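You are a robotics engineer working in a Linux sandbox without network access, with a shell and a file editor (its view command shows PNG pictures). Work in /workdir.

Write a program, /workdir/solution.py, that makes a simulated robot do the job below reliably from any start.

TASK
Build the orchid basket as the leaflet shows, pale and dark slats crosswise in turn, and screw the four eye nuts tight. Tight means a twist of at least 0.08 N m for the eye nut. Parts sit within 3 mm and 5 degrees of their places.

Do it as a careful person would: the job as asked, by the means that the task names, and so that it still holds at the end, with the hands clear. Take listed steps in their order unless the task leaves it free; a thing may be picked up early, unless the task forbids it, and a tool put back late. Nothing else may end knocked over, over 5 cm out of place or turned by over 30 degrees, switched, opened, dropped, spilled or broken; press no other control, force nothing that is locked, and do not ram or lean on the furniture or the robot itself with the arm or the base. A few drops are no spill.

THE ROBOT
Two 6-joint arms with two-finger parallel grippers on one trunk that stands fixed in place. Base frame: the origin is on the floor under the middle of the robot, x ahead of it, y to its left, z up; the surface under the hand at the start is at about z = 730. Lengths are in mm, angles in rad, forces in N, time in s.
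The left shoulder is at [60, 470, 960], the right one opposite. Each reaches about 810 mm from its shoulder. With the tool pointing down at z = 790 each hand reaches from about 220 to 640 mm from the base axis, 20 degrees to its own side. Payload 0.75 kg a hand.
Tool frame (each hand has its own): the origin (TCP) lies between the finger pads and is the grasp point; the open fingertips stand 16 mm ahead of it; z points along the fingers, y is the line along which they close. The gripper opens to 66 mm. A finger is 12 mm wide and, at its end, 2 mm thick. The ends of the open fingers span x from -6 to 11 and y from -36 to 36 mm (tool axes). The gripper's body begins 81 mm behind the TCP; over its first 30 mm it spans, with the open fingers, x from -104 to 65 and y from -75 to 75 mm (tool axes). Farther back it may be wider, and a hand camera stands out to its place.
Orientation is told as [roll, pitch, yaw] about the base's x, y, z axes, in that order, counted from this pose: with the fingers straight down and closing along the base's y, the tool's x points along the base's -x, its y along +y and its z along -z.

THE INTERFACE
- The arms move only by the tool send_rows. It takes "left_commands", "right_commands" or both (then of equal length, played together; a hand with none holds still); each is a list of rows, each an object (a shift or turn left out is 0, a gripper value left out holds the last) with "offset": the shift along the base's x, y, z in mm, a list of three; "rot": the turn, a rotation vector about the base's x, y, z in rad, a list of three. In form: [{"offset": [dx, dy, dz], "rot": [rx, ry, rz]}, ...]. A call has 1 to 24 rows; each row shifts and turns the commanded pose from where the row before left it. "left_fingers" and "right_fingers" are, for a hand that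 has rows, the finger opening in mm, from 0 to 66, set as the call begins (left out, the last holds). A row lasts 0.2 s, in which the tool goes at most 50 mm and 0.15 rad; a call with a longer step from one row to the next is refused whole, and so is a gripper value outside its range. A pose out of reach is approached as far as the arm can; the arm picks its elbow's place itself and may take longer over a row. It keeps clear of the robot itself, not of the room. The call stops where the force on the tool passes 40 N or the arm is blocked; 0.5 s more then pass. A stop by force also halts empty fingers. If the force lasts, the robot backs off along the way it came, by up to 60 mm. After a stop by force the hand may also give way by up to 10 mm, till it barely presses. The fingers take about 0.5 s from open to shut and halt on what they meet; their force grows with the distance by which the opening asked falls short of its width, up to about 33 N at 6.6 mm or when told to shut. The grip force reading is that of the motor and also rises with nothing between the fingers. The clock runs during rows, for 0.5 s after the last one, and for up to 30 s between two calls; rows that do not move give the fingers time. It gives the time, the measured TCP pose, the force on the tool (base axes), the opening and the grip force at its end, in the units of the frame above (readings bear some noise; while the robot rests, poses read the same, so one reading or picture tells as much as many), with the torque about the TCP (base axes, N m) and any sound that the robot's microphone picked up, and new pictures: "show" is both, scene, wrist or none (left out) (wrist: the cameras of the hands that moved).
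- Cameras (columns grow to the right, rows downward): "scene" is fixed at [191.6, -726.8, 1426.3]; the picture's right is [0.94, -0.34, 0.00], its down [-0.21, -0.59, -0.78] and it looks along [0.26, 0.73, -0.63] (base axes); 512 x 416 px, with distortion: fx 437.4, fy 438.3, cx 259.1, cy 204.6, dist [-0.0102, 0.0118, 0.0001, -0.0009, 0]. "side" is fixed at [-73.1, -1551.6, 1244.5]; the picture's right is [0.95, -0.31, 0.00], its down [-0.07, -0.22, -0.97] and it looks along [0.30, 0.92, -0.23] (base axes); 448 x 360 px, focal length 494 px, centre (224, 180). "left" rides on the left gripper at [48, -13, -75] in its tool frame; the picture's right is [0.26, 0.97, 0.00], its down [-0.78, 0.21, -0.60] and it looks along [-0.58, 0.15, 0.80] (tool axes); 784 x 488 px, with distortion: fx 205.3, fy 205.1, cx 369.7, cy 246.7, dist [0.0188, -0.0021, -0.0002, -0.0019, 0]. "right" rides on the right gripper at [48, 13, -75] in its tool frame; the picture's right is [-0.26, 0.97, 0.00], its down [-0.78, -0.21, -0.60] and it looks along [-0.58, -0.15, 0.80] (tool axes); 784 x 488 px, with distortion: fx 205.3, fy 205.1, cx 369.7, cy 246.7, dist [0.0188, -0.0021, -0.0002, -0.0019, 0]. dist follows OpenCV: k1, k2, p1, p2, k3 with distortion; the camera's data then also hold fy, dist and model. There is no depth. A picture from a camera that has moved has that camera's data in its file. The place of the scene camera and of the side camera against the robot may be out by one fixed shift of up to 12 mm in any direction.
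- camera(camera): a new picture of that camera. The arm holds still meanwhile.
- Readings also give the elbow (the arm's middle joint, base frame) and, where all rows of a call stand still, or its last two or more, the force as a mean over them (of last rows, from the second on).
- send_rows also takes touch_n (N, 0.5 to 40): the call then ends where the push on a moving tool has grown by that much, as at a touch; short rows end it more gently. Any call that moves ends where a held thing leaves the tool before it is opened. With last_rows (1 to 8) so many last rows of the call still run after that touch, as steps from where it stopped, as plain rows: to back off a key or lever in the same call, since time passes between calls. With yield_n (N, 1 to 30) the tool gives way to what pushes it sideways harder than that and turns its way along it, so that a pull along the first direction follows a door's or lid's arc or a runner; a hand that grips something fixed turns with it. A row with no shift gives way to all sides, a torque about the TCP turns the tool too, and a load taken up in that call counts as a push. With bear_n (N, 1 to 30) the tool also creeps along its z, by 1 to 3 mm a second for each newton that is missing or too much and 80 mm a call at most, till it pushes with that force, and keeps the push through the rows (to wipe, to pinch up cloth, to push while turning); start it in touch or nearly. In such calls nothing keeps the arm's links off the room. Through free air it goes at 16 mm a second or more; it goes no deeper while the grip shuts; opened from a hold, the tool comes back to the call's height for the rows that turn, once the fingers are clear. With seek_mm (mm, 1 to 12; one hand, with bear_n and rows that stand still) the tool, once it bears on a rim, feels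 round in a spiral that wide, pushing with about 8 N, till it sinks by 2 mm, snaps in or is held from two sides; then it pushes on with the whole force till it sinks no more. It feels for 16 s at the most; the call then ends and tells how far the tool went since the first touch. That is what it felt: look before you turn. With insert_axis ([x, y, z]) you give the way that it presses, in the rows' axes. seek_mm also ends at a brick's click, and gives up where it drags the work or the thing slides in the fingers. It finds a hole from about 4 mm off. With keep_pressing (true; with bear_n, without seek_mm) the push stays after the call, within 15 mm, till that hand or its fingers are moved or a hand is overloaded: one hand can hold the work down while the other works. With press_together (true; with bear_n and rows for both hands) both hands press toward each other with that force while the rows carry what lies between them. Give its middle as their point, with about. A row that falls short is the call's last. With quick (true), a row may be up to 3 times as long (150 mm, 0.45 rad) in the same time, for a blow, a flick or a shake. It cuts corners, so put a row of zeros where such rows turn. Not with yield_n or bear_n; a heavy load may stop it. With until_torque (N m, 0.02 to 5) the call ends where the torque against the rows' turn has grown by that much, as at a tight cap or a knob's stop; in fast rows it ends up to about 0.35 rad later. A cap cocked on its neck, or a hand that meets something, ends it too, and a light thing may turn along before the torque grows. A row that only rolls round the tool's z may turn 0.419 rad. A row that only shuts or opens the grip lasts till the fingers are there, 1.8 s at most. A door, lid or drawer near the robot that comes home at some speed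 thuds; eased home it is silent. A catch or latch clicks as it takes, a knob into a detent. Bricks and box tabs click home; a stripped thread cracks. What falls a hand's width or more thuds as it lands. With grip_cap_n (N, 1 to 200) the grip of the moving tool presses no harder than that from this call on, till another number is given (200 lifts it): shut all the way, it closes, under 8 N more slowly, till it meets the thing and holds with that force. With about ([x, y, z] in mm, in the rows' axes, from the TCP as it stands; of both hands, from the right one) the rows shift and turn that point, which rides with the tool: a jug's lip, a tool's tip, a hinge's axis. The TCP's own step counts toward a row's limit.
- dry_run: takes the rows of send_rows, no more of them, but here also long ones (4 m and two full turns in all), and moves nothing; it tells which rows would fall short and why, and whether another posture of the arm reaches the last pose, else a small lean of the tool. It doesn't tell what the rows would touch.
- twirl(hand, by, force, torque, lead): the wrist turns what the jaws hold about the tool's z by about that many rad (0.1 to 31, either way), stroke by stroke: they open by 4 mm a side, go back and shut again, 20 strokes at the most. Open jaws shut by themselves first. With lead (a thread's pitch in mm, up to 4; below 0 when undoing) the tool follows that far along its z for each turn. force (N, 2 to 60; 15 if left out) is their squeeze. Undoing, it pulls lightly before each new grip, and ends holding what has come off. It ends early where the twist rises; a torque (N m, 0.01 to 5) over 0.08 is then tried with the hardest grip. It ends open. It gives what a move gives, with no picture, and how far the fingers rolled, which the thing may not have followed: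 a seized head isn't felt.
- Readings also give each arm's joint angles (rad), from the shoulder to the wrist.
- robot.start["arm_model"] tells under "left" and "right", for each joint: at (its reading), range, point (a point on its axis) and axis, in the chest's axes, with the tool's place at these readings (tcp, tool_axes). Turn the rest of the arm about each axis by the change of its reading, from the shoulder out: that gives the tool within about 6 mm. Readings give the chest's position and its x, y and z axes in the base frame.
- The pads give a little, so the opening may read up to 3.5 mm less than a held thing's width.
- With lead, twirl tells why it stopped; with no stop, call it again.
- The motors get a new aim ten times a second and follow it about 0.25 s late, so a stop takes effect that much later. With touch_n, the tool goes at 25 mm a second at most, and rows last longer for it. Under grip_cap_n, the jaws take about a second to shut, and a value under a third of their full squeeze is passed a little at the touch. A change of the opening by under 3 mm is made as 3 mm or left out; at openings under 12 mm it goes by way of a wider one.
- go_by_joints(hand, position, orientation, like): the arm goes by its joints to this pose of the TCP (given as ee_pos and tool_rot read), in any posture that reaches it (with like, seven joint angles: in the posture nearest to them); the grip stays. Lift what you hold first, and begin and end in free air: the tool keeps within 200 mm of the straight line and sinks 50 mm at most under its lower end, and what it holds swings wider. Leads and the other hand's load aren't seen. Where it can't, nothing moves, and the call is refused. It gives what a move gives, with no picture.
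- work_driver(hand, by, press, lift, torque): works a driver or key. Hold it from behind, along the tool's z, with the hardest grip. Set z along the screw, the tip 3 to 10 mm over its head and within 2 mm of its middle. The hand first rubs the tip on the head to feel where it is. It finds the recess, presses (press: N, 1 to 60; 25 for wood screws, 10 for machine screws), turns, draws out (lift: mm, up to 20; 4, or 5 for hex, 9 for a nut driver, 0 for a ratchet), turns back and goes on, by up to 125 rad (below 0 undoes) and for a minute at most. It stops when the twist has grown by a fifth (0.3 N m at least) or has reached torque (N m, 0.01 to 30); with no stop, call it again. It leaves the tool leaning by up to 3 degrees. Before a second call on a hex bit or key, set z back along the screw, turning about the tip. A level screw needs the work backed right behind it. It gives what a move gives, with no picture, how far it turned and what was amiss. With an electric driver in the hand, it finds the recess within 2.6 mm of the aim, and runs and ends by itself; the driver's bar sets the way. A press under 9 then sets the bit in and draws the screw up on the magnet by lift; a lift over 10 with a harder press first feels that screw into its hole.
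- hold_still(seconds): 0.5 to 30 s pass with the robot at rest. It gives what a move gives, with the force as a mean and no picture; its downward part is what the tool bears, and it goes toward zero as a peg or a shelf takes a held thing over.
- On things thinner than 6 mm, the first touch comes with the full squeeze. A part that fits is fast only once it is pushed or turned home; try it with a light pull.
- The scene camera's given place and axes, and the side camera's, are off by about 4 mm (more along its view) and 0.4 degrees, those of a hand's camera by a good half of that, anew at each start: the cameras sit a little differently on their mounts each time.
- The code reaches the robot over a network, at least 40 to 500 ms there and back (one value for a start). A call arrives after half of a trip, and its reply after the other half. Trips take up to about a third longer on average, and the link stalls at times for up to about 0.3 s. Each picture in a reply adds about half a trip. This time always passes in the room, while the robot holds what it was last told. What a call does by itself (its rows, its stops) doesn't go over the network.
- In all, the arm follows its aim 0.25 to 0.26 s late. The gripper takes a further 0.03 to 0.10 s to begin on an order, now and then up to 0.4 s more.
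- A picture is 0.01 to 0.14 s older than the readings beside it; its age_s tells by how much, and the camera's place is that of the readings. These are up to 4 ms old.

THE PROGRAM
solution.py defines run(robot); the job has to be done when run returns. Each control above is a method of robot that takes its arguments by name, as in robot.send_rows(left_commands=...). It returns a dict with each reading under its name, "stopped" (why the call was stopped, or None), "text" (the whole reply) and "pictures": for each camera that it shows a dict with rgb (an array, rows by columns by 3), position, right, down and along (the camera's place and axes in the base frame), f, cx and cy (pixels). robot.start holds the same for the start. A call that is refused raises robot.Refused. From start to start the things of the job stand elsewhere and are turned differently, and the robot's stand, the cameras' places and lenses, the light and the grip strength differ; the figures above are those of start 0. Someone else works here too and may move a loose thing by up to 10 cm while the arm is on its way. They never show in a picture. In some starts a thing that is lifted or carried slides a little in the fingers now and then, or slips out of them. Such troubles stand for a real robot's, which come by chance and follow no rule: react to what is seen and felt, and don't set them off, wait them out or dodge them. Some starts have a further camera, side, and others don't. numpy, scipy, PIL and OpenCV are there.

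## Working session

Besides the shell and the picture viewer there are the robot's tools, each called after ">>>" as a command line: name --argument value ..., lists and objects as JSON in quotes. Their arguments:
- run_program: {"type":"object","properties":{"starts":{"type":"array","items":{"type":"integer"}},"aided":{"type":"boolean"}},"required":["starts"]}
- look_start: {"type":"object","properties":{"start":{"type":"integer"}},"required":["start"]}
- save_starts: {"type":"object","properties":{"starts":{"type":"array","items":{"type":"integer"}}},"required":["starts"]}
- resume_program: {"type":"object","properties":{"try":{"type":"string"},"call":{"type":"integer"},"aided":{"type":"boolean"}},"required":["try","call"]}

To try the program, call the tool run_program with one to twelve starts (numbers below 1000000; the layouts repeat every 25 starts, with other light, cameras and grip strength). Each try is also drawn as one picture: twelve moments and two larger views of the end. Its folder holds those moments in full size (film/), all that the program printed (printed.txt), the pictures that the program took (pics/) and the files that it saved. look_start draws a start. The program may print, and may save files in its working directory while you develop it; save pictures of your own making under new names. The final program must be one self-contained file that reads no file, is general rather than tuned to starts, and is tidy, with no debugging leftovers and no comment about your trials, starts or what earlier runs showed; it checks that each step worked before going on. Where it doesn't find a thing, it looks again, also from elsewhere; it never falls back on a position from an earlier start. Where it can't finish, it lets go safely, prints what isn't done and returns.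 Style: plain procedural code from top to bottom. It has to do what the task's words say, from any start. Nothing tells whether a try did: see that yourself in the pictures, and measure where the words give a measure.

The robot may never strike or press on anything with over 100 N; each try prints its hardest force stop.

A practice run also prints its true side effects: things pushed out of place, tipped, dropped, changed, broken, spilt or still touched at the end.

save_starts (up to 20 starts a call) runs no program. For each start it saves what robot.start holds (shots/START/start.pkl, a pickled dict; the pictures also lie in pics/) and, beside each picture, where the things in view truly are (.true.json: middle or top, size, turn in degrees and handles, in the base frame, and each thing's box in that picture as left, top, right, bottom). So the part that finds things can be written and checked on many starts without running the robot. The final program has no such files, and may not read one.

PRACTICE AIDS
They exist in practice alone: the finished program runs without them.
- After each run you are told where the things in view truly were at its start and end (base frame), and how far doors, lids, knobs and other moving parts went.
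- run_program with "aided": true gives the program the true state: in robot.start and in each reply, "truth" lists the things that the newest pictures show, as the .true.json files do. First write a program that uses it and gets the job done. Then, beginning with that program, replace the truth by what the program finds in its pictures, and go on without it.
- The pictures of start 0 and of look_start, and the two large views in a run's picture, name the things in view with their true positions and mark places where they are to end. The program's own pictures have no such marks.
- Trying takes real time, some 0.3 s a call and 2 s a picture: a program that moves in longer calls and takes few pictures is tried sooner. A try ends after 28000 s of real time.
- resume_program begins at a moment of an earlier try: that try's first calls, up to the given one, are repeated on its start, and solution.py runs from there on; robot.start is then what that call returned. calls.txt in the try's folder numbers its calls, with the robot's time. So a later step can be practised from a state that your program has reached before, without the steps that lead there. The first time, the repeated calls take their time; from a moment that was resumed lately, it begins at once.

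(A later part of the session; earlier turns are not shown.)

```bash
cd /workdir && cat src/p2_cal.py src/p0_debug.py && cat dev/build.py dev/env.py
```

```text
# ---------------------------------------------------------------- pictures

def make_view(hand, picture, joints):
    image = cv2.GaussianBlur(picture['rgb'].astype(np.float32), (0, 0), 0.6)
    log = np.log(cv2.GaussianBlur(image, (0, 0), 0.6) + 4)
    red, yellow = log[..., 0] - log[..., 1], log[..., 1] - log[..., 2]
    bluish = (red[:200] < -0.06) & (yellow[:200] < 0.13) & (image[:200, :, 1] > 75)
    if bluish.sum() > 15000:
        W.cast[hand] = np.median(red[:200][bluish]) + 0.15, np.median(yellow[:200][bluish]) + 0.05
    red, yellow = red - W.cast[hand][0], yellow - W.cast[hand][1]
    black = (image.max(2) < 120) & (np.abs(red) < 0.09) & (np.abs(yellow) < 0.14)
    black = cv2.morphologyEx(black.astype(np.uint8), cv2.MORPH_OPEN, np.ones((5, 5), np.uint8))
    black[:165] = 0
    labels = cv2.connectedComponents(black)[1]
    fingers = np.isin(labels, labels[-8][labels[-8] > 0]).astype(np.uint8)
    u, _, vt = np.linalg.svd(np.array([picture['right'], picture['down'], picture['along']], float).T)
    told = shift(*picture['position'])
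    told[:3, :3] = u @ vt
    view = SimpleNamespace(
        hand=hand, image=image, red=red, yellow=yellow, told=told, joints=joints,
        free=1. - cv2.dilate(fingers, np.ones((9, 9), np.uint8)).astype(np.float32),
        K=np.array([[picture['f'], 0, picture['cx']], [0, picture.get('fy', picture['f']), picture['cy']], [0, 0, 1]]),
        dist=np.array(picture.get('dist', np.zeros(5)), float))
    view.pose = camera_pose(view, W.errors[hand])
    return view


def camera_pose(view, errors):
    return correction(view.hand, view.joints, errors) @ view.told @ shift(*errors[9:12]) @ rot(*errors[12:15])


def project(view, points):
    p = apply(inv(view.pose), points)
    depth = np.maximum(p[..., 2], 1e-3)
    x, y = p[..., 0] / depth, p[..., 1] / depth
    k1, k2, p1, p2, k3 = view.dist
    r = np.minimum(x * x + y * y, 7)
    gain = 1 + r * (k1 + r * (k2 + r * k3))
    u = view.K[0, 0] * (x * gain + 2 * p1 * x * y + p2 * (r + 2 * x * x)) + view.K[0, 2]
    v = view.K[1, 1] * (y * gain + p1 * (r + 2 * y * y) + 2 * p2 * x * y) + view.K[1, 2]
    return np.clip(np.stack([u, v], -1), -9e3, 9e3)


def sample(image, pixels):
    """The image's values at these pixels, zero outside it."""
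    flat = pixels.astype(np.float32).reshape(len(pixels), -1, 2)
    return cv2.remap(image, flat[..., 0], flat[..., 1], cv2.INTER_LINEAR).reshape(pixels.shape[:-1] + image.shape[2:])


MAP_CORNER, MAP_SIZE = np.array([120., -560]), (620, 1240)


def map_points(z, cell=1.):
    x, y = np.meshgrid(np.arange(0, MAP_SIZE[0], cell), np.arange(0, MAP_SIZE[1], cell), indexing='ij')
    return np.stack([x + MAP_CORNER[0], y + MAP_CORNER[1], np.full(x.shape, z)], -1)


def slant(view, points):
    """Tangent of the angle between the plumb line and the camera's ray to each point."""
    ray = points - view.pose[:3, 3]
    return norm(ray[..., :2]) / -ray[..., 2]


def is_mat(view):
    return ((view.red < -0.07) & (view.red + view.yellow < -0.1) & (view.yellow > -0.22)).astype(np.float32)


# ---------------------------------------------------------------- calibration

def mat_texture(view, cell, margin):
    """The mat as seen from above, and where it is bare for this margin around."""
    points = map_points(MAT_Z, cell)
    pixels = project(view, points)
    seen = (sample(view.free, pixels) > 0.99) & (slant(view, points) < 1.3)
    if margin:
        bare = cv2.morphologyEx(sample(is_mat(view), pixels), cv2.MORPH_CLOSE, np.ones((3, 3), np.uint8)) > 0.5
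        seen &= cv2.erode(bare.astype(np.uint8), np.ones((margin, margin), np.uint8)) > 0
    grey = np.log(sample(view.image, pixels).sum(2) + 10)
    weight = seen.astype(np.float32)
    fine, coarse = (cv2.GaussianBlur(grey * weight, (0, 0), s) / (cv2.GaussianBlur(weight, (0, 0), s) + 1e-4)
                    for s in (1., 7.))
    return (fine - coarse) * weight, weight


def match_textures(first, second, half, reach):
    """Pairs of map cells that show the same patch."""
    (a, seen_a), (b, seen_b) = first, second
    both = cv2.blur(seen_a * seen_b, (2 * half + 1,) * 2)
    wide, pairs = half + reach, []
    for i in range(wide, a.shape[0] - wide, half):
        for j in range(wide, a.shape[1] - wide, half):
            if both[i, j] < 0.85:
                continue
            score = cv2.matchTemplate(b[i - wide:i + wide + 1, j - wide:j + wide + 1],
                                      a[i - half:i + half + 1, j - half:j + half + 1], cv2.TM_CCORR_NORMED)
            _, best, _, (n, m) = cv2.minMaxLoc(score)
            if best > 0.55 and 0 < m < 2 * reach and 0 < n < 2 * reach:
                peak = [0.5 * (s[0] - s[2]) / (s[0] - 2 * s[1] + s[2] - 1e-9)
                        for s in (score[m - 1:m + 2, n], score[m, n - 1:n + 2])]
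                pairs.append([[i, j], [i + m - reach + peak[0], j + n - reach + peak[1]]])
    return np.array(pairs, float).reshape(-1, 2, 2)


def calibrate(views):
    """Fits both arms' errors so that all views show the mat in the same place; gives the misfit."""
    spread = np.tile([0.012] * 3 + [0.05] * 3 + [5.] * 3 + [2.5] * 3 + [0.005] * 3, 2)
    for cell, half, reach, margin, mixed in ((2, 14, 22, 0, False), (2, 10, 8, 3, False), (2, 12, 14, 3, True),
                                             (1, 14, 4, 9, True)):
        textures = [mat_texture(view, cell, margin) for view in views]
        owners, rays = [], []
        for i, first in enumerate(views):
            for j, second in enumerate(views[:i]):
                if mixed or first.hand == second.hand:
                    pairs = match_textures(textures[i], textures[j], half, reach)
                    points = np.dstack([pairs * cell + MAP_CORNER, np.full((len(pairs), 2), MAT_Z)])
                    rays.append(np.stack([apply(inv(first.pose), points[:, 0]), apply(inv(second.pose), points[:, 1])], 1))
                    owners += [(i, j)] * len(pairs)
        if len(owners) < 60:
            return np.inf
        rays, owners = np.concatenate(rays), np.array(owners)

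        def misfit(x, scale):
            errors = dict(zip(HANDS, (x * spread).reshape(2, -1)))
            poses = np.array([camera_pose(view, errors[view.hand]) for view in views])[owners]
            ways, eyes = np.einsum('nkij,nkj->nki', poses[..., :3, :3], rays), poses[..., :3, 3]
            spots = eyes[..., :2] + ways[..., :2] * (MAT_Z - eyes[..., 2:]) / ways[..., 2:]
            gaps = (spots[:, 0] - spots[:, 1]).ravel() / scale
            return np.r_[np.sign(gaps) * np.sqrt(np.log1p(gaps ** 2)), x]

        x = np.concatenate([W.errors[hand] for hand in HANDS]) / spread
        for scale in (cell * reach / 4, cell * reach / 10):
            x = least_squares(misfit, x, args=(scale,), max_nfev=15).x
        W.errors = dict(zip(HANDS, (x * spread).reshape(2, -1)))
        for view in views:
            view.pose = camera_pose(view, W.errors[view.hand])
        left = np.median(np.abs(misfit(x, 1.)[:-30]))
        print('cal', len(rays), left)  #D
    return left
import pickle as _pk, time as _time, builtins as _bi
_log = []


def print(*a, **k):
    if not hasattr(W, 'robot'):
        return None if getattr(W, 'quiet', 0) else _bi.print(*a, **k)
    if not _log:
        _log.append(open('log.txt', 'w'))
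    _bi.print(*a, file=_log[0], flush=True)
    if isinstance(a[0], str) and a[0].startswith(('Not done', 'Done')):
        _bi.print(*a)


def keep(hand, tag=''):
    W.shots += 1
    picture = dict(W.reply['pictures'][hand])
    picture['rgb'] = cv2.imencode('.png', np.ascontiguousarray(picture['rgb']))[1]
    _pk.dump(dict(h=hand, pic=picture, st={k: v for k, v in W.reply.items() if k not in ('pictures', 'text')},
                  errors=W.errors, call=W.calls, state={k: v for k, v in vars(W).items() if k not in ('robot', 'reply', 'errors', 'quiet', 'cloud')}), open('v%03d.pkl' % W.shots, 'wb'))
    print('[v%03d call %d t=%.0f cpu=%.0f]' % (W.shots, W.calls, W.reply['time_s'], _time.process_time()))


def F(h):
    return np.array(W.reply[h + '_force']), np.array(W.reply[h + '_torque']), W.reply[h + '_grip_width'], W.reply[h + '_finger_force']


def rel(A, B):
    D = inv(B) @ A
    return np.r_[D[:3, 3], turn_of(D) * 1000]
import glob,sys,re
extra=[a for a in sys.argv[1:] if a!='final']
fs=sorted(glob.glob('/workdir/src/p[1-9]*.py'))
s=''.join(open(f).read() for f in fs)
if 'final' in sys.argv:
    s=''.join(l for l in s.splitlines(True) if not l.rstrip().endswith('#D'))
else:
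    s+='\n\n'+open('/workdir/src/p0_debug.py').read()+'\nnp.set_printoptions(precision=2, suppress=True, linewidth=200)\n'
for f in extra: s+='\n\n'+open(f).read()
compile(s,'solution.py','exec')
open('/workdir/solution.py','w').write(s)
print(len(s.splitlines()),'lines')
import glob,pickle,json,time,sys,os
for _f in sorted(glob.glob('/workdir/src/p*.py')): exec(compile(open(_f).read(),_f,'exec'))
np.set_printoptions(precision=2,suppress=True,linewidth=200)
sys.path.insert(0,'/workdir/dev')
from mont import mont
def reset():
    W.errors={h:np.zeros(15) for h in HANDS}; W.cast={h:(0,0) for h in HANDS}; W.base=None; W.turns={}
reset()
def oldview(f):
    d=pickle.load(open(f,"rb")); W.reply=d['st']; return make_view(d['h'],d['pic'],read_joints(d['h']))
def bgr(v): return np.clip(v.image[...,::-1],0,255).astype(np.uint8).copy()
def newview(f,cal=False):
    d=pickle.load(open(f,"rb")); W.reply=d['st']; d['pic']['rgb']=cv2.imdecode(d['pic']['rgb'],1)
    if cal: W.errors=d['errors']
    for k,v in d.get('state',{}).items(): setattr(W,k,v)
    v=make_view(d['h'],d['pic'],read_joints(d['h'])); v.st=d['st']; return v
def surveyviews(run,n=14):
    reset(); 
    if os.path.exists(run+'/err.pkl'): W.errors=pickle.load(open(run+'/err.pkl','rb'))
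    else: W.errors=pickle.load(open(sorted(glob.glob(run+'/v*.pkl'))[n],'rb'))['errors']
    return [newview(f) for f in sorted(glob.glob(run+'/v*.pkl'))[:n]]
def draw(v,blocks=(),others=(),nuts=(),k=2):
    im=cv2.resize(bgr(v),None,fx=k,fy=k,interpolation=cv2.INTER_CUBIC)
    f=lambda p:(int((p[0]+.5)*k),int((p[1]+.5)*k))
    if blocks:
        e=visible_edges(v,list(blocks),list(others))
        if len(e.points):
            q,o,th,off=seek_edges(v,e,np.eye(4),2)
            for p,t,d in zip(project(v,e.points),th,off): cv2.circle(im,f(p),1,(0,255,0) if t and abs(d)<.5 else (0,255,255) if t and abs(d)<1 else (0,0,255),-1)
    for T in nuts:
        b=nut_beads()
        for p in project(v,apply(T,b[:,:3])): cv2.circle(im,f(p),1,(255,0,0),-1)
    return im
```

```bash
cd /workdir && cat src/p3_see.py
```

```text
# ---------------------------------------------------------------- the parts

MAT = np.array([167., 428])
SLAT = np.array([90., 8, 7])
HOLE, HOLE_RADIUS, PIN_TOP, ROD_TOP = 72., 3., 22., 119.
TIE = np.array([6., 64, 3])
COLLAR_RADIUS, COLLAR_HEIGHT, RING_CENTRE, RING_RADIUS, RING_WIRE = 8.1, 10., 21., 10.5, 2.9
NUT_DROOP = np.arctan2(COLLAR_RADIUS - RING_WIRE, RING_CENTRE + RING_RADIUS - COLLAR_HEIGHT)


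def block(kind, pose, half=SLAT, holes=True):
    return SimpleNamespace(kind=kind, pose=pose, half=half, holes=holes)


def moved(T, blocks):
    return [block(b.kind, T @ b.pose, b.half, b.holes) for b in blocks]


BASE = ([block('dark', shift(0, y, 7), holes=False) for y in (-HOLE, HOLE)]
        + [block('dark', shift(x, 0, TIE[2]), TIE, False) for x in (-48, 48)])
LAYERS = [[block('pale', lying(x, 0, 21, np.pi / 2)) for x in (-24, 24)]] + [
    [block('dark', shift(0, side, 21 + 14 * n)) if n % 2 else block('pale', lying(side, 0, 21 + 14 * n, np.pi / 2))
     for side in (-HOLE, HOLE)] for n in range(7)]
SEATS = sum(LAYERS, [])
RODS = np.array([[x, y, 0] for x in (-HOLE, HOLE) for y in (-HOLE, HOLE)])


def nut_beads():
    """The eye nut as balls (x, y, z, radius): origin under its collar, ring in the x-z plane."""
    a = np.linspace(0, 2 * np.pi, 40, endpoint=False)
    c, s, one = np.cos(a), np.sin(a), np.ones(40)
    ring = np.c_[RING_RADIUS * c, 0 * c, RING_CENTRE + RING_RADIUS * s, RING_WIRE * one]
    rims = [np.c_[(COLLAR_RADIUS - 1.5) * c, (COLLAR_RADIUS - 1.5) * s, z * one, 1.5 * one]
            for z in (1.5, COLLAR_HEIGHT - 1.5)]
    core = np.c_[(COLLAR_RADIUS - 4.5) * c, (COLLAR_RADIUS - 4.5) * s, COLLAR_HEIGHT / 2 * one, 4.5 * one][::3]
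    return np.concatenate([ring, core] + rims)


def nut_lying(x, y, yaw):
    """The collar's open end is at x, y; the ring lies toward yaw."""
    return (lying(x, y, MAT_Z + COLLAR_RADIUS * np.cos(NUT_DROOP) + COLLAR_HEIGHT * np.sin(NUT_DROOP), yaw)
            @ rot(y=np.pi / 2 + NUT_DROOP) @ rot(z=np.pi / 2))


def standing(nut_pose):
    return nut_pose[2, 2] > 0.9


def basket():
    return moved(W.base, BASE + W.built)


def loose_slats(but=None):
    return [block(t.kind, t.pose) for t in W.things if t.kind != 'nut' and t is not but]


# ---------------------------------------------------------------- fitting parts to pictures

def share_of(view, kind):
    """How far each pixel has the colour of this kind of thing, from 0 to 1."""
    def ramp(value, low, high):
        return np.clip((value - low) / (high - low), 0, 1)

    dark = ramp(view.red - 0.75 * view.yellow, 0.02, 0.1) * ramp(view.red, 0.05, 0.13)
    brass = ramp(view.yellow - 1.6 * view.red, 0.15, 0.27) * ramp(view.yellow, 0.12, 0.42) * ramp(view.image[..., 2], 165, 135)
    pale = ramp(view.yellow, 0.13, 0.21) * (1 - dark) * (1 - brass)
    return {'dark': dark, 'nut': brass, 'pale': pale}[kind]


def cast_rays(eye, ways, blocks):
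    """For each ray the kind of the first block that it meets, and after how many times its length."""
    nearest, kinds = np.full(len(ways), np.inf), np.full(len(ways), 'none')
    for b in blocks:
        start, local = apply(inv(b.pose), eye), ways @ b.pose[:3, :3] + 1e-12
        one, other = (-b.half - start) / local, (b.half - start) / local
        enter, leave = np.minimum(one, other).max(1), np.maximum(one, other).min(1)
        hit = (enter < leave) & (enter > 0) & (enter < nearest)
        nearest[hit], kinds[hit] = enter[hit], b.kind
    return kinds, nearest


def outline(b, eye):
    """Points on the block's edges as seen from the eye: where, the edge's way, a way into the block, and the sort.

    Sort 0 is the outline, 1 the rim of a hole, 2 the crease between the top and a side."""
    seen_from, found = apply(inv(b.pose), eye), []
    upward = np.abs(b.pose[2, :3]).argmax()
    for axis in range(3):
        i, j = (axis + 1) % 3, (axis + 2) % 3
        along = np.linspace(2.5 - b.half[axis], b.half[axis] - 2.5, max(2, int(b.half[axis] / 2.5)) + 2 * (axis == 1))
        for si, sj in ((-1, -1), (-1, 1), (1, -1), (1, 1)):
            faces = int(si * seen_from[i] > b.half[i]) + int(sj * seen_from[j] > b.half[j])
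            rows = np.zeros((len(along), 10))
            rows[:, [i, j, 3 + axis, 6 + i, 6 + j]] = si * b.half[i], sj * b.half[j], 1, -si, -sj
            rows[:, axis] = along
            if faces == 1:
                found.append(rows)
            elif faces == 2 and axis != upward:
                other = i + j - upward
                rows[:, [6 + upward, 9]] = 0, 2
                if (abs(seen_from[other]) - b.half[other]) > 0.25 * abs(seen_from[upward]):
                    found.append(rows)
    if b.holes:
        a = np.arange(16) * np.pi / 8
        out, face = np.c_[np.cos(a), np.sin(a), 0 * a], np.sign(seen_from[2]) * b.half[2]
        found += [np.c_[out * HOLE_RADIUS + [x, 0, face], -out[:, 1], out[:, 0], 0 * a, out, 1 + 0 * a] for x in (-HOLE, HOLE)]
    rows = np.concatenate(found)
    return apply(b.pose, rows[:, :3]), rows[:, 3:6] @ b.pose[:3, :3].T, rows[:, 6:9] @ b.pose[:3, :3].T, rows[:, 9]


def visible_edges(view, blocks, others):
    """Edge points of the blocks that the picture should show, each with the colour mix that drops across it."""
    eye = view.pose[:3, 3]
    outlines = [outline(b, eye) for b in blocks]
    points, along, inward, sort = (np.concatenate(x) for x in zip(*outlines))
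    kinds = np.concatenate([[b.kind] * len(o[0]) for b, o in zip(blocks, outlines)])
    pixels, ray = project(view, points), points - eye
    out = np.cross(along, ray)
    out *= (-np.sign((out * inward).sum(1)) / (norm(out) + 1e-9))[:, None]
    out /= (norm(project(view, points + 0.1 * out) - pixels) * 10 + 1e-9)[:, None]
    height, width = view.free.shape
    good = ((sample(view.free, pixels) > 0.99) & (norm(ray) < 430) & (ray @ view.pose[:3, 2] > 15)
            & (np.abs(pixels - [width / 2, height / 2]) < [width / 2 - 5, height / 2 - 5]).all(1))
    points, along, sort, kinds, ray, out = (x[good] for x in (points, along, sort, kinds, ray, out))
    scene = blocks + others
    good = cast_rays(eye, ray, scene)[1] > 1 - 1 / norm(ray)
    inner, near, far = (cast_rays(eye, ray + step * out, scene)[0] for step in (-2.5, 0.5, 2.5))
    good &= (inner == kinds) & (near == far) & ((near == kinds) == (sort > 0)) | (sort == 1)
    mixes = np.array([[1, 0, -0.8], [1, 0, 0], [0, -0.5, -0.5], [0, 1, 0]])
    mix = mixes[np.select([sort == 1, sort == 2, kinds == 'dark', near == 'dark'], [0, 1, 2, 3], 0)]
    return SimpleNamespace(points=points[good], along=along[good], out=out[good], mix=mix[good],
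                           hole=sort[good] == 1, crease=sort[good] == 2)


def seek_edges(view, edges, motion, reach):
    """Looks across each outline point, moved so, for the real edge; gives it, the way out, and whether it is there."""
    points = apply(motion, edges.points)
    pixels = project(view, points)
    along = project(view, points + 0.2 * edges.along) - pixels
    along /= norm(along)[:, None] + 1e-9
    out = np.c_[-along[:, 1], along[:, 0]]
    out *= np.sign(((project(view, points + edges.out) - pixels) * out).sum(1))[:, None]
    steps = np.arange(-reach - 2, reach + 2.1, 0.5)
    line = pixels[:, None] + steps[:, None] * out[:, None]
    sideways = (along * ~edges.hole[:, None])[:, None]
    profile = (sum(sample(view.image, line + k * sideways) for k in (-1.5, 0, 1.5)) / 3 * edges.mix[:, None]).sum(2)
    drop, steps = profile[:, :-4] - profile[:, 4:], steps[2:-2]
    peak = (drop[:, 1:-1] >= drop[:, :-2]) & (drop[:, 1:-1] >= drop[:, 2:])
    k = (drop[:, 1:-1] * peak * np.exp(-0.8 * (steps[1:-1] / reach) ** 2)).argmax(1) + 1
    before, top, after = (drop[np.arange(len(k)), k + d] for d in (-1, 0, 1))
    offset = steps[k] + np.clip(0.25 * (before - after) / np.minimum(before - 2 * top + after, -1e-6), -0.5, 0.5)
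    found = pixels + out * offset[:, None]
    there = (top > 7) & (top >= before) & (top >= after) & (sample(view.free, found + 2 * out) > 0.5)
    return found, out, there, offset


def nudged(T, x):
    """T shifted by x[:3] and turned by x[3:], both in its own axes."""
    return T @ shift(*x[:3]) @ rot(*x[3:])


ON_MAT = np.array([20, 20, 0.1, 0.001, 0.001, 0.2])


def fit_blocks(views, T, blocks, others, spread=ON_MAT, reaches=(8, 5, 3, 2, 2)):
    """Moves the blocks as one from pose T onto the pictures' edges.

    Gives the pose and the shares of the outline and of the holes' rims that are met."""
    x = np.zeros(6)
    for step, reach in enumerate(reaches):
        now = nudged(T, x * spread)
        if step in (0, len(reaches) - 2):
            drawn, all_edges = now, [(view, visible_edges(view, moved(now, blocks), others)) for view in views]
        data, hits, holes = [], [], []
        for view, edges in all_edges:
            if len(edges.points):
                found, out, there, offset = seek_edges(view, edges, now @ inv(drawn), reach)
                hits += list((there & (np.abs(offset) < 1))[~edges.crease])
                holes += list((there & (np.abs(offset) < 1.3))[edges.hole])
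                there &= ~(edges.hole | edges.crease) | (reach <= 5)
                data.append((view, apply(inv(drawn), edges.points[there]), found[there], out[there]))
        if sum(len(d[1]) for d in data) < 12:
            return T, 0., 0.
        scale = max(0.5, reach / 4)

        def misfit(x):
            pose = nudged(T, x * spread)
            gaps = np.concatenate([((project(view, apply(pose, points)) - found) * out).sum(1)
                                   for view, points, found, out in data]) / scale
            return np.r_[np.sign(gaps) * np.sqrt(np.log1p(gaps ** 2)), x]

        x = least_squares(misfit, x, max_nfev=8).x
    return nudged(T, x * spread), np.mean(hits), np.mean(holes or 0)


def fit_slat_near(view, guesses, kind, others, spread):
    """The best fit of a slat from these poses, by its outline and its holes."""
    fits = []
    for guess in guesses:
        fits.append(fit_blocks([view], guess, [block(kind, shift())], others, spread))
        if min(fits[-1][1:]) > 0.7:
            break
    print('  fits', np.array([f[1:] for f in fits]).ravel())  #D
    return max(fits, key=lambda fit: fit[1] + fit[2])


def nut_patch(view, T, others, size=30):
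    """The rays around a nut at T that nothing hides, and how much brass each shows."""
    eye, centre = view.pose[:3, 3], apply(T, [0, 0, 20])
    ahead = (centre - eye) / norm(centre - eye)
    across = np.cross(ahead, view.pose[:3, 1])
    across /= norm(across)
    a, b = (g.reshape(-1, 1) for g in np.meshgrid(*[np.arange(-size, size + 0.1, size / 30)] * 2))
    points = (centre + a * across + b * np.cross(ahead, across))[np.hypot(a, b)[:, 0] <= size]
    pixels, ways = project(view, points), points - eye
    clear = (sample(view.free, pixels) > 0.99) & (cast_rays(eye, ways, others)[1] > 1) & (ahead @ view.pose[:3, 2] > 0.2)
    return eye, (ways / norm(ways)[:, None])[clear], sample(share_of(view, 'nut'), pixels)[clear]


def nut_cover(T, eye, ways, blur):
    """How far a nut at T covers each ray."""
    beads = nut_beads()
    centres = apply(T, beads[:, :3]) - eye
    gap = (np.sqrt(np.maximum((centres ** 2).sum(1) - (ways @ centres.T) ** 2, 0)) - beads[:, 3]).min(1)
    return 0.5 - 0.5 * np.tanh(gap / blur)


def fit_nut(patches, T, spread, blurs=(2., 0.7), axes=np.eye(4)):
    """Moves a nut from pose T onto the brass, as far as it is free along these axes; gives the pose and their overlap."""
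    brass = np.concatenate([patch[2] for patch in patches])
    if brass.sum() < 30:
        return T, 0.
    centre = axes.copy()
    centre[:3, 3] = apply(T, [0, 0, 18])

    def pose(x):
        return nudged(centre, x * spread) @ inv(centre) @ T

    def cover(x, blur):
        return np.concatenate([nut_cover(pose(x), eye, ways, blur) for eye, ways, _ in patches])

    x = np.zeros(6)
    for blur in blurs:
        x = least_squares(lambda x: np.r_[cover(x, blur) - brass, x], x, max_nfev=8).x
    drawn = cover(x, blurs[-1])
    return pose(x), np.minimum(drawn, brass).sum() / np.maximum(drawn, brass).sum()


NUT_ON_MAT = np.array([10, 10, 0.3, 0.01, 0.01, 1.])


def find_nut(views, x, y, others):
    """The pose of a nut that lies or stands near x, y, and how well it fits."""
    spot = np.array([x, y, MAT_Z + 8])
    patches = [nut_patch(view, shift(x, y, MAT_Z - 8), others, 36) for view in sorted(views, key=lambda v: norm(v.pose[:3, 3] - spot))]
    patches = [patch for patch in patches if len(patch[1]) > 2000][:3]
    if not patches:
        return shift(*spot), 0.
    rough = [(eye, ways[::5], brass[::5]) for eye, ways, brass in patches]
    yaws = np.arange(6) * np.pi / 3
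    guesses = [nut_lying(x - 19 * np.cos(a), y - 19 * np.sin(a), a) for a in yaws] + [lying(x, y, MAT_Z, a) for a in yaws[:3]]
    best = max((fit_nut(rough, T, NUT_ON_MAT, (3., 1.)) for T in guesses), key=lambda fit: fit[1])
    return fit_nut(patches, best[0], NUT_ON_MAT, (0.7,))


def find_nut_on(views, rod):
    """The pose of a nut on this rod, and how well it fits."""
    T = W.base @ shift(*RODS[rod][:2], ROD_TOP - 4.5)
    patches = [patch for patch in (nut_patch(view, T, [], 24) for view in nearest_views(views, T, 3)) if len(patch[1]) > 1500]
    if not patches:
        return T, 0.
    spread = np.array([1, 1, 4, 0.02, 0.02, 1])
    rough = [(eye, ways[::4], brass[::4]) for eye, ways, brass in patches]
    best = max((fit_nut(rough, T @ rot(z=yaw), spread, (3., 1.)) for yaw in np.arange(4) * np.pi / 4), key=lambda fit: fit[1])
    return fit_nut(patches, T @ rot(z=yaw_of(inv(T) @ best[0])), spread)


# ---------------------------------------------------------------- finding parts

def top_view(views, kind, top, bottom, hidden_by=()):
    """A map, in cells of 2 mm, of where this colour fills the heights from bottom to top."""
    total, weights = 0, 0.01
    upper, lower = map_points(top, 2), map_points(bottom, 2)
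    for view in views:
        share, high, low = share_of(view, kind), project(view, upper), project(view, lower)
        weight = (sample(view.free, high) * sample(view.free, low) > 0.99) * np.exp(-2 * slant(view, upper) ** 2)
        seen = weight > 0.02
        weight[seen] *= cast_rays(view.pose[:3, 3], upper[seen] - view.pose[:3, 3], hidden_by)[1] > 1
        total, weights = total + np.minimum(sample(share, high), sample(share, low)) * weight * seen, weights + weight * seen
    return (total / weights).astype(np.float32)


def matches(chart, blocks, least):
    """Places (x, y, yaw) where the map shows these blocks' footprint, best first."""
    cells = np.moveaxis(np.mgrid[-130:131:2, -130:131:2, :1][..., 0], 0, -1)
    best, turned = np.zeros(chart.shape), np.zeros(chart.shape)
    for yaw in np.arange(90) * np.pi / 90:
        gap = np.min([(np.abs(apply(inv(rot(z=yaw) @ b.pose), cells))[..., :2] - b.half[:2]).max(-1) for b in blocks], 0)
        inside, around = gap < -1, (gap > 1.5) & (gap < 6)
        score = cv2.filter2D(chart, -1, (inside / inside.sum() - around / around.sum()).astype(np.float32))
        turned[score > best] = yaw
        best = np.maximum(best, score)
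    peaks = np.argwhere((best > least) & (best == cv2.dilate(best, np.ones((7, 7)))))
    return [(*(2 * p + MAP_CORNER), turned[tuple(p)]) for p in sorted(peaks, key=lambda p: -best[tuple(p)])]


def nearest_views(views, T, count=5):
    def worth(view):
        points = apply(T, [[-80, 0, 0], [0, 0, 0], [80, 0, 0]])
        return (sample(view.free, project(view, points)) / norm(points - view.pose[:3, 3]) ** 2).sum()
    return sorted(views, key=worth)[-count:]


def overlaps(T, blocks):
    """Tells whether most of a slat at T lies within these blocks."""
    points = apply(T, np.outer(np.linspace(-85, 85, 18), [1, 0, 0]))
    inside = sum((np.abs(apply(inv(b.pose), points)) < b.half + 3).all(1) for b in blocks)
    return np.mean(inside > 0) > 0.15


def find_basket(views):
    """Sets W.base from the topmost whole layer's footprint."""
    level = [b for b in BASE + W.built[:len(W.built) // 2 * 2]]
    top = max(b.pose[2, 3] for b in level)
    level = BASE if top < 10 else [b for b in level if b.pose[2, 3] == top]
    chart = top_view(views, level[0].kind, MAT_Z + top + 6, MAT_Z + top - 5)
    fits, former = [], 0 if W.base is None else yaw_of(W.base)
    for x, y, yaw in matches(chart, level, 0.3)[:4]:
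        T = lying(x, y, MAT_Z, former + wrap(yaw - former, np.pi))
        fits.append(fit_blocks(nearest_views(views, T), T, BASE + W.built, []))
    T, met, _ = max(fits, key=lambda fit: fit[1], default=(None, 0, None))
    print('basket', [round(f[1], 2) for f in fits])  #D
    if met < 0.62:
        raise Trouble('the base is not to be seen')
    W.base = T


def find_things(views):
    """Sets W.things to the loose slats and nuts in these views."""
    W.things, built = [], basket()
    for kind in ('pale', 'dark'):
        chart = top_view(views, kind, MAT_Z + 13, MAT_Z + 2, built[4:])
        for x, y, yaw in matches(chart, [block(kind, shift())], 0.35):
            T = lying(x, y, MAT_Z + SLAT[2], yaw)
            if not overlaps(T, built + loose_slats()):
                T, met, _ = fit_blocks(nearest_views(views, T), T, [block(kind, shift())], built + loose_slats(), reaches=(5, 3, 2, 2))
                print(kind, T[:3, 3], round(np.degrees(yaw_of(T)), 1), round(met, 2))  #D
                if met > 0.45 and not overlaps(T, built + loose_slats()):
                    W.things.append(SimpleNamespace(kind=kind, pose=T))
    chart = cv2.GaussianBlur(top_view(views, 'nut', MAT_Z + 8, MAT_Z + 8, built[4:]), (0, 0), 6)
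    for peak in np.argwhere((chart > 0.12) & (chart == cv2.dilate(chart, np.ones((15, 15))))):
        T, met = find_nut(views, *(2 * peak + MAP_CORNER), built + loose_slats())
        print('nut', T[:3, 3], T[:3, 2], round(met, 2), chart[tuple(peak)])  #D
        if met > 0.4 and all(norm(t.pose[:3, 3] - T[:3, 3]) > 8 for t in W.things):
            W.things.append(SimpleNamespace(kind='nut', pose=T))


def find_mat(views):
    """Sets W.mat to the pose at which the mat's outline takes in the most of its colour."""
    points, total, weights = map_points(MAT_Z, 2), 0, 0.01
    for view in views:
        pixels = project(view, points)
        weight = (sample(view.free, pixels) > 0.99) * np.exp(-2 * slant(view, points) ** 2)
        total, weights = total + sample(is_mat(view), pixels) * weight, weights + weight
    cells, middles, best = points[total / weights > 0.5], np.arange(-200, 700), 0
    for yaw in np.arange(-0.2, 0.2, 0.004):
        turned, middle = apply(rot(z=-yaw), cells)[:, :2], []
        for row, half in zip(np.sort(turned, 0).T, MAT):
            counts = np.searchsorted(row, middles + half) - np.searchsorted(row, middles - half)
            middle.append(middles[counts.argmax()])
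        count = (np.abs(turned - middle) < MAT).all(1).sum()
        if count > best:
            best, W.mat = count, rot(z=yaw) @ shift(*middle, MAT_Z)
    if best < 15000:
        raise Trouble('the mat is not to be seen')
```

```bash
cd /workdir && cat src/p4_plan.py
```

```text
# ---------------------------------------------------------------- keeping clear

BODY = np.array([[-29., -79, -129, 29, 79, -77], [-108, -26, -154, -16, 26, -81], [16, -32, -104, 71, 32, -64],
                 [-45, -45, -250, 45, 45, -125]])
FINGER = np.array([[-3., 0, 10, 9, 4.6, 16], [-4, 0, 4, 11, 6.2, 10], [-8, 0, -20, 20, 12.7, 4], [-12, 0, -81, 22, 29, -20]])
EXTENT = {'pale': np.r_[-SLAT, SLAT], 'dark': np.r_[-SLAT, SLAT], 'base': np.array([-90., -80, 0, 90, 80, 14]),
          'nut': np.array([-13.4, -8.1, 0, 13.4, 8.1, 34.4])}
ROBOT_EDGE = np.array([[165, y, z, 12] for y in range(-600, 601, 20) for z in (770, 805, 842)]
                      + [[120, side * y, z, 45] for side in (-1, 1) for y in (420, 470, 520) for z in (890, 940)], float)
SLAT_BEADS = np.array([[x, 0, 1, 8] for x in np.linspace(-84, 84, 29)])
MARKS = {'pale': SLAT_BEADS[::2, :3], 'dark': SLAT_BEADS[::2, :3], 'nut': [[0, 0, 3], [-8, 0, 21], [8, 0, 21], [0, 0, 29]]}
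ROD_BEADS = np.array([[x, y, z, 2.5] for x, y, _ in RODS for z in np.arange(ROD_TOP - 2.5, 14, -8)])


def placed(T, beads):
    return np.c_[apply(T, beads[:, :3]), beads[:, 3]]


def beads_of(thing):
    return placed(thing.pose, nut_beads()[::3] if thing.kind == 'nut' else SLAT_BEADS)


def basket_beads(pose, built):
    nuts = [placed(shift(*RODS[n][:2], ROD_TOP), np.array([[0., 0, z, 14] for z in (5, 21)])) for n in W.turns]
    return placed(pose, np.concatenate([ROD_BEADS] + nuts + [placed(b.pose, SLAT_BEADS) for b in BASE[:2] + built]))


def obstacles(*but):
    """Everything that a hand must miss, as balls (x, y, z, radius)."""
    parts = [beads_of(t) for t in W.things if not any(t is other for other in but)]
    if not any(other.kind == 'base' for other in but):
        parts.append(basket_beads(W.base, W.built))
    return np.concatenate(parts + [ROBOT_EDGE])


def corners(T, boxes):
    picks = np.array([[i, j, k] for i in (0, 3) for j in (1, 4) for k in (2, 5)])
    return apply(T, boxes[:, picks].reshape(-1, 3))


def overhang(thing):
    """How far a thing lies under the edge of the robot's stand."""
    return max(0, 186 - corners(thing.pose, EXTENT[thing.kind][None])[:, 0].min())


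def gap_to(T, boxes, beads):
    points = apply(inv(T), beads[:, :3])[:, None]
    outside = np.maximum(np.maximum(boxes[:, :3] - points, points - boxes[:, 3:]), 0)
    return (np.sqrt((outside ** 2).sum(2).min(1)) - beads[:, 3]).min(initial=99)


def is_clear(hand, T, width, beads, spare=0.):
    """Tells whether the hand can stand at T: in reach, off the mat, off these balls and within the workplace."""
    if not reachable(hand, T, spare):
        return False
    x, y, z = apply(inv(W.mat), corners(T, BODY)).T
    if z.min() < 2 or (x - 0.35 * z).max() > MAT[0] + 40 or np.maximum(y, -y - z).max() > MAT[1] + 125:
        return False
    finger = FINGER + np.array([0, 1, 0, 0, 1, 0]) * width / 2
    boxes = np.concatenate([BODY, finger, finger[:, [0, 4, 2, 3, 1, 5]] * [1, -1, 1, 1, -1, 1]])
    return gap_to(T, boxes, beads[norm(beads[:, :3] - T[:3, 3] + 80 * T[:3, 2]) < 210]) > 1.5 + spare / 2


def can_work(hand, T, width, beads, spare=0.):
    """Tells whether the hand can come straight down to T."""
    return all(is_clear(hand, shift(z=z) @ T, width, beads, spare) for z in (0, 18, 45))


def raised(hand, T, z, upright=False):
    """The pose lifted to this height and drawn toward the shoulder as far as need be."""
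    T = shift(z=max(0, z - T[2, 3])) @ T
    if upright:
        T[:3, :3] = Rotation.align_vectors([[0, 0, -1]], [T[:3, 2]])[0].as_matrix() @ T[:3, :3]
    inward = (SHOULDER[hand] - T[:3, 3]) * [1, 1, 0]
    steps = [shift(*inward / norm(inward) * step) @ T for step in range(0, 200, 10)]
    return next((step for step in steps if reachable(hand, step)), T)


def way_to(hand, start, end, width, beads, load=None):
    """Poses that lead from start to end over all obstacles, as low as can be; load is a kind and its pose in the tool."""
    def passable(T, margin):
        gaps = np.array([T[:3, 3] - start[:3, 3], T[:3, 3] - end[:3, 3]])
        if norm(gaps).min() < 6:
            return True
        wider = beads + [0, 0, 0, min(margin, 0.4 * norm(gaps[:, :2]).min())]
        if not is_clear(hand, T, width, wider, -2):
            return False
        return not load or (corners(T @ load[1], EXTENT[load[0]][None])[:, 2].min() > MAT_Z + 8
                            and gap_to(T @ load[1], EXTENT[load[0]][None], wider) > 4)

    heights = [max(start[2, 3], end[2, 3])] + [z for z in (850, 905, 935, 965) if z > max(start[2, 3], end[2, 3])]
    for margin, detour, z, upright in product((12, 6, 1), (False, True), heights, (False, True)):
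        poses = [raised(hand, T, z, flag) for T, flag in ((start, False), (start, upright), (end, upright), (end, False))]
        if detour:
            poses[2:2] = [raised(hand, shift(x=max(0, 370 - T[0, 3])) @ T, z) for T in poses[1:3]]
        poses = [T for T, before in zip(poses + [end], [start] + poses) if not np.allclose(T, before)]
        if all(passable(T, margin) for a, b in zip([start] + poses, poses) for T in between(hand, a, b, 14)):
            return poses or [end]
    return None


# ---------------------------------------------------------------- choosing grasps and places

SLAT_GRIP = shift(-27, 0, 11) @ DOWN
NUT_GRIP = shift(z=31) @ DOWN
TURN_UP = ((-0.68, 0.93), (0.78, -0.8))


def pinch(thing, point, yaw, lean, roll, size, width, lowest):
    """A grasp with the pads on this point of the thing and the lowest fingertip at this height.

    Its tool is where the hand comes to, its hold where the hand is once the pads have squared the thing."""
    T = rot(z=yaw) @ rot(x=roll) @ rot(y=-lean) @ DOWN
    pad, point = np.array([3 + 3 * np.sin(lean), 0, 16]), apply(thing.pose, point)
    tips = apply(T, [[x, y, 16] - pad for x in (-3, 9) for y in (-width / 2, width / 2)])
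    pad[2] -= (point[2] + tips[:, 2].min() - lowest) / -T[2, 2]
    T[:3, 3] = point - T[:3, :3] @ pad
    square = shift(*point) @ rot(z=yaw) @ rot(x=-roll) @ rot(z=-yaw) @ shift(*-point) @ T
    return SimpleNamespace(tool=inv(thing.pose) @ T, hold=inv(thing.pose) @ square, size=size, width=width, lean=lean)


def grip_at(G, size, width):
    return SimpleNamespace(tool=G, hold=G, size=size, width=width, lean=0.)


def working_grasps(thing):
    """The grasps with which a thing can be fitted, or a lying nut be stood up."""
    if thing.kind != 'nut':
        return [grip_at(rot(z=flip) @ shift(x=along) @ SLAT_GRIP, 16, width)
                for width in (30, 24) for along in (0, -8, 6) for flip in (0, np.pi)]
    if standing(thing.pose):
        return [grip_at(rot(z=flip) @ NUT_GRIP, 5.8, 24) for flip in (0, np.pi)]
    yaw = np.arctan2(thing.pose[1, 2], thing.pose[0, 2])
    return [pinch(thing, [0, 0, RING_CENTRE], yaw + np.pi * (lean > 0), lean, 0, 26.8, 40, MAT_Z - 0.5) for lean, _ in TURN_UP]


def carrying_grasps(thing):
    """All grasps by which a thing can be moved, the plainest first."""
    T, leans, flips = thing.pose, (0, -0.3, 0.3, -0.55, 0.55, -0.68, 0.78), (0, np.pi)
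    if thing.kind == 'base':
        ways = [(abs(lean) + abs(turn), (rod + [0, 0, ROD_TOP - 16], yaw_of(T) + np.arctan2(rod[0], -rod[1]) + turn + flip, lean, 0, 5, 24,
                                        MAT_Z + ROD_TOP - 30)) for rod in RODS for turn in (0, -0.8, 0.8, 1.57) for lean in leans[:3] for flip in flips]
    elif thing.kind != 'nut':
        ways = [(abs(lean) + 2 * abs(roll) + abs(x) / 150 - width / 60, ([x, 0, 0], yaw_of(T) + flip, lean, roll, 16, width, MAT_Z + 2 - 6 * abs(roll)))
                for x in (0, -27, 27, -55, 55) for lean in leans for roll in (0, -0.15, 0.15, -0.3, 0.3, -0.48, 0.48) for flip in flips for width in (30, 23)]
    elif standing(T):
        ways = [(abs(lean) + turn, ([0, 0, RING_CENTRE], yaw_of(T) + turn + flip, lean, 0, size, size + 16, MAT_Z + 12))
                for turn, size in ((0, 5.8), (np.pi / 2, 26.8)) for lean in leans for flip in flips]
    else:
        yaw = np.arctan2(T[1, 2], T[0, 2])
        ways = [(abs(lean) + abs(turn) / 3 - room / 40, ([0, 0, along], yaw + turn + flip, lean, 0, size, size + room, MAT_Z - 0.5))
                for turn, along, size in [(np.pi / 2, 16.5, 34.4)] + [(turn, 21, 26.8) for turn in (0, -0.3, 0.3, -0.6, 0.6)]
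                for lean in leans for flip in flips for room in (14, 8)]
    return [pinch(thing, *way) for _, way in sorted(ways, key=lambda way: way[0])]


def usable(hand, pose, grasps, beads, spare=0.):
    return (grasp for grasp in grasps if can_work(hand, pose @ grasp.tool, grasp.width, beads, spare))


def room_from(site, kind, spots):
    """By how much a thing, given by spots along it, keeps off the room that the basket needs at this site."""
    spots = apply(inv(site), spots)[..., :2]
    return np.minimum(np.abs(spots).max(-1).min(-1) - SLAT[0] - (24 if kind == 'nut' else 14), np.abs(spots.mean(-2)).max(-1) - 145)


def free_places(thing, beads, yaws):
    """Poses on the mat, with room around them and off the building site, the nearest first."""
    x, y, yaw = (a.ravel() for a in np.meshgrid(np.arange(10 - MAT[0], MAT[0], 12), np.arange(10 - MAT[1], MAT[1], 12), yaws))
    own = np.r_[apply(inv(W.mat), thing.pose[:3, 3])[:2], yaws[0]] + np.outer(np.arange(-80, 81, 4), [np.cos(yaws[0]), np.sin(yaws[0]), 0])
    x, y, yaw = np.c_[np.array([x, y, yaw]), own.T]
    tilt = lying(0, 0, thing.pose[2, 3] - MAT_Z, -yaws[0]) @ inv(W.mat) @ thing.pose
    tilt[:2, 3] = 0
    tilt[2, 3] = thing.pose[2, 3] - MAT_Z
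    marks = apply(tilt, MARKS[thing.kind])
    c, s = np.cos(yaw)[:, None], np.sin(yaw)[:, None]
    spots = np.stack([x[:, None] + c * marks[:, 0] - s * marks[:, 1], y[:, None] + s * marks[:, 0] + c * marks[:, 1]], -1)
    borne = spots if thing.kind == 'nut' else spots[:, 5:-5]
    good = (np.abs(borne) < MAT - (22 if thing.kind == 'nut' else 5)).all((1, 2))
    spots = apply(W.mat, np.dstack([spots, np.zeros(spots.shape[:2])]))
    good &= (room_from(W.site, thing.kind, spots) > 8) & (room_from(W.base, thing.kind, spots) > 8)
    room = np.zeros(len(good))
    room[good] = cKDTree(beads[:, :2]).query(spots[good][..., :2])[0].min(1)
    order = np.argsort(norm(spots.mean(1) - thing.pose[:3, 3]) + 20 * np.abs(wrap(yaw - yaws[0])) - 15 * np.minimum(room, 34))
    return [W.mat @ lying(x[n], y[n], 0, yaw[n]) @ tilt for n in order if room[n] > 23]


def heading(thing):
    way = thing.pose[:, 2] if thing.kind == 'nut' and not standing(thing.pose) else thing.pose[:, 0]
    return np.arctan2(way[1], way[0]) - yaw_of(W.mat)


def plan_move(thing, goals=('work', 'hand', 'any')):
    """A hand, a grasp and a new place: at best one from which the left hand can use the thing."""
    beads = obstacles(thing)
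    rest = [t for t in W.things if thing.kind == 'nut' and t.kind != 'nut']
    later = np.concatenate([obstacles(thing, *rest, SimpleNamespace(kind='base')), basket_beads(W.site, SEATS)])
    grasps = carrying_grasps(thing)
    holds = [(hand, grasp) for hand in HANDS for grasp in islice(usable(hand, thing.pose, grasps, beads), 10)]
    places = free_places(thing, beads, np.r_[heading(thing), np.arange(8) * np.pi / 4]) if holds else []
    for goal in goals:
        takers, next_grasps = {'work': (HANDS[:1], working_grasps(thing)[:2]), 'hand': (HANDS, grasps[:2]), 'any': (HANDS, grasps[:40])}[goal]
        for place in places:
            fitting = [(hand, grasp) for hand, grasp in holds if reachable(hand, place @ grasp.hold, 2)]
            if fitting and any(next(usable(hand, place, next_grasps, later, 5), None) for hand in takers):
                for hand, grasp in fitting:
                    if can_work(hand, place @ grasp.hold, grasp.width, beads, 2):
                        print('plan', goal, thing.kind, thing.pose[:2, 3], place[:2, 3])  #D
                        return hand, grasp, place
    return None


def plan_standing(nut, held, lean):
    """Where the left hand, at this lean, can set a nut that it holds so on its collar."""
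    beads, upright = obstacles(nut), SimpleNamespace(kind='nut', pose=shift(*nut.pose[:2, 3], MAT_Z))
    balls = placed(hand_pose(0, 0, 0, 0, lean) @ held, nut_beads())
    foot, drop = (hand_pose(0, 0, 0, 0, lean) @ held)[:2, 3], (balls[:, 2] - balls[:, 3]).min()
    for place in free_places(upright, beads, np.arange(12) * np.pi / 6):
        T = place @ hand_pose(*-foot, -drop, 0, lean)
        stood = place @ rot(z=np.pi / 2)
        if (reachable('left', T, 12) and can_work('left', T, 44, beads, 3)
                and next(usable('left', stood, working_grasps(upright), beads, 6), None)):
            return T, stood
    return None


def in_the_way(site):
    """The loose things that must go before the basket can stand at this site."""
    return [t for t in W.things if room_from(site, t.kind, apply(t.pose, MARKS[t.kind])) < 0]


def is_workable(site, spare=0.):
    rods = apply(site, RODS)
    distances = norm(rods[:, :2] - SHOULDER['left'][:2])
    return (distances.max() < 560 - 3 * spare and distances.min() > 200 + 3 * spare and rods[:, 0].min() > 205 + spare
            and site[1, 3] > 130 + 5 * spare
            and (np.abs(apply(inv(W.mat), rods)[:, :2]) < MAT + 3 - spare).all())


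def plan_any(things):
    """One of these things, and a plan to move it."""
    for goals in (['work'], ['hand', 'any']):
        for thing in things:
            plan = plan_move(thing, goals)
            if plan:
                return thing, plan
    return None


def plan_base_move():
    """The base as a thing, and a plan to carry it by one of its rods to the site."""
    base = SimpleNamespace(kind='base', pose=W.base)
    beads = obstacles(base)
    places = sorted((W.site @ rot(z=n * np.pi / 2) for n in range(4)), key=lambda T: norm(turn_of(inv(W.base) @ T)))
    return next(((base, ('left', grasp, place)) for grasp in usable('left', base.pose, carrying_grasps(base), beads, 2)
                 for place in places if can_work('left', place @ grasp.tool, grasp.width, beads, 4)), None)


def can_clear_site():
    """Tries the clearing of the site out in thought."""
    real, W.things = W.things, [SimpleNamespace(kind=t.kind, pose=t.pose) for t in W.things]
    for _ in in_the_way(W.site):
        move = plan_any(in_the_way(W.site))
        if not move:
            break
        move[0].pose = move[1][2]
    cleared = not in_the_way(W.site) and plan_base_move()
    W.things = real
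    return cleared


def choose_site():
    """Sets W.site to a place within the left hand's reach for which few things must be moved."""
    def cost(site):
        return (len(in_the_way(site)) + abs(norm(site[:2, 3] - SHOULDER['left'][:2]) - 380) / 150
                + site[0, 3] / 30 + max(0, 270 - site[1, 3]) / 50)

    sites = [W.mat @ shift(x, y) for x in np.arange(82 - MAT[0], MAT[0], 10) for y in np.arange(0, MAT[1], 11)]
    sites = sorted((site for site in sites if is_workable(site, 6)), key=cost)
    while sites:
        W.site = sites[0]
        print('site', W.site[:2, 3], len(in_the_way(W.site)))  #D
        if can_clear_site():
            return
        sites = [site for site in sites if norm(site[:2, 3] - W.site[:2, 3]) > 20]
    raise Trouble('the mat has no room for the basket')
```

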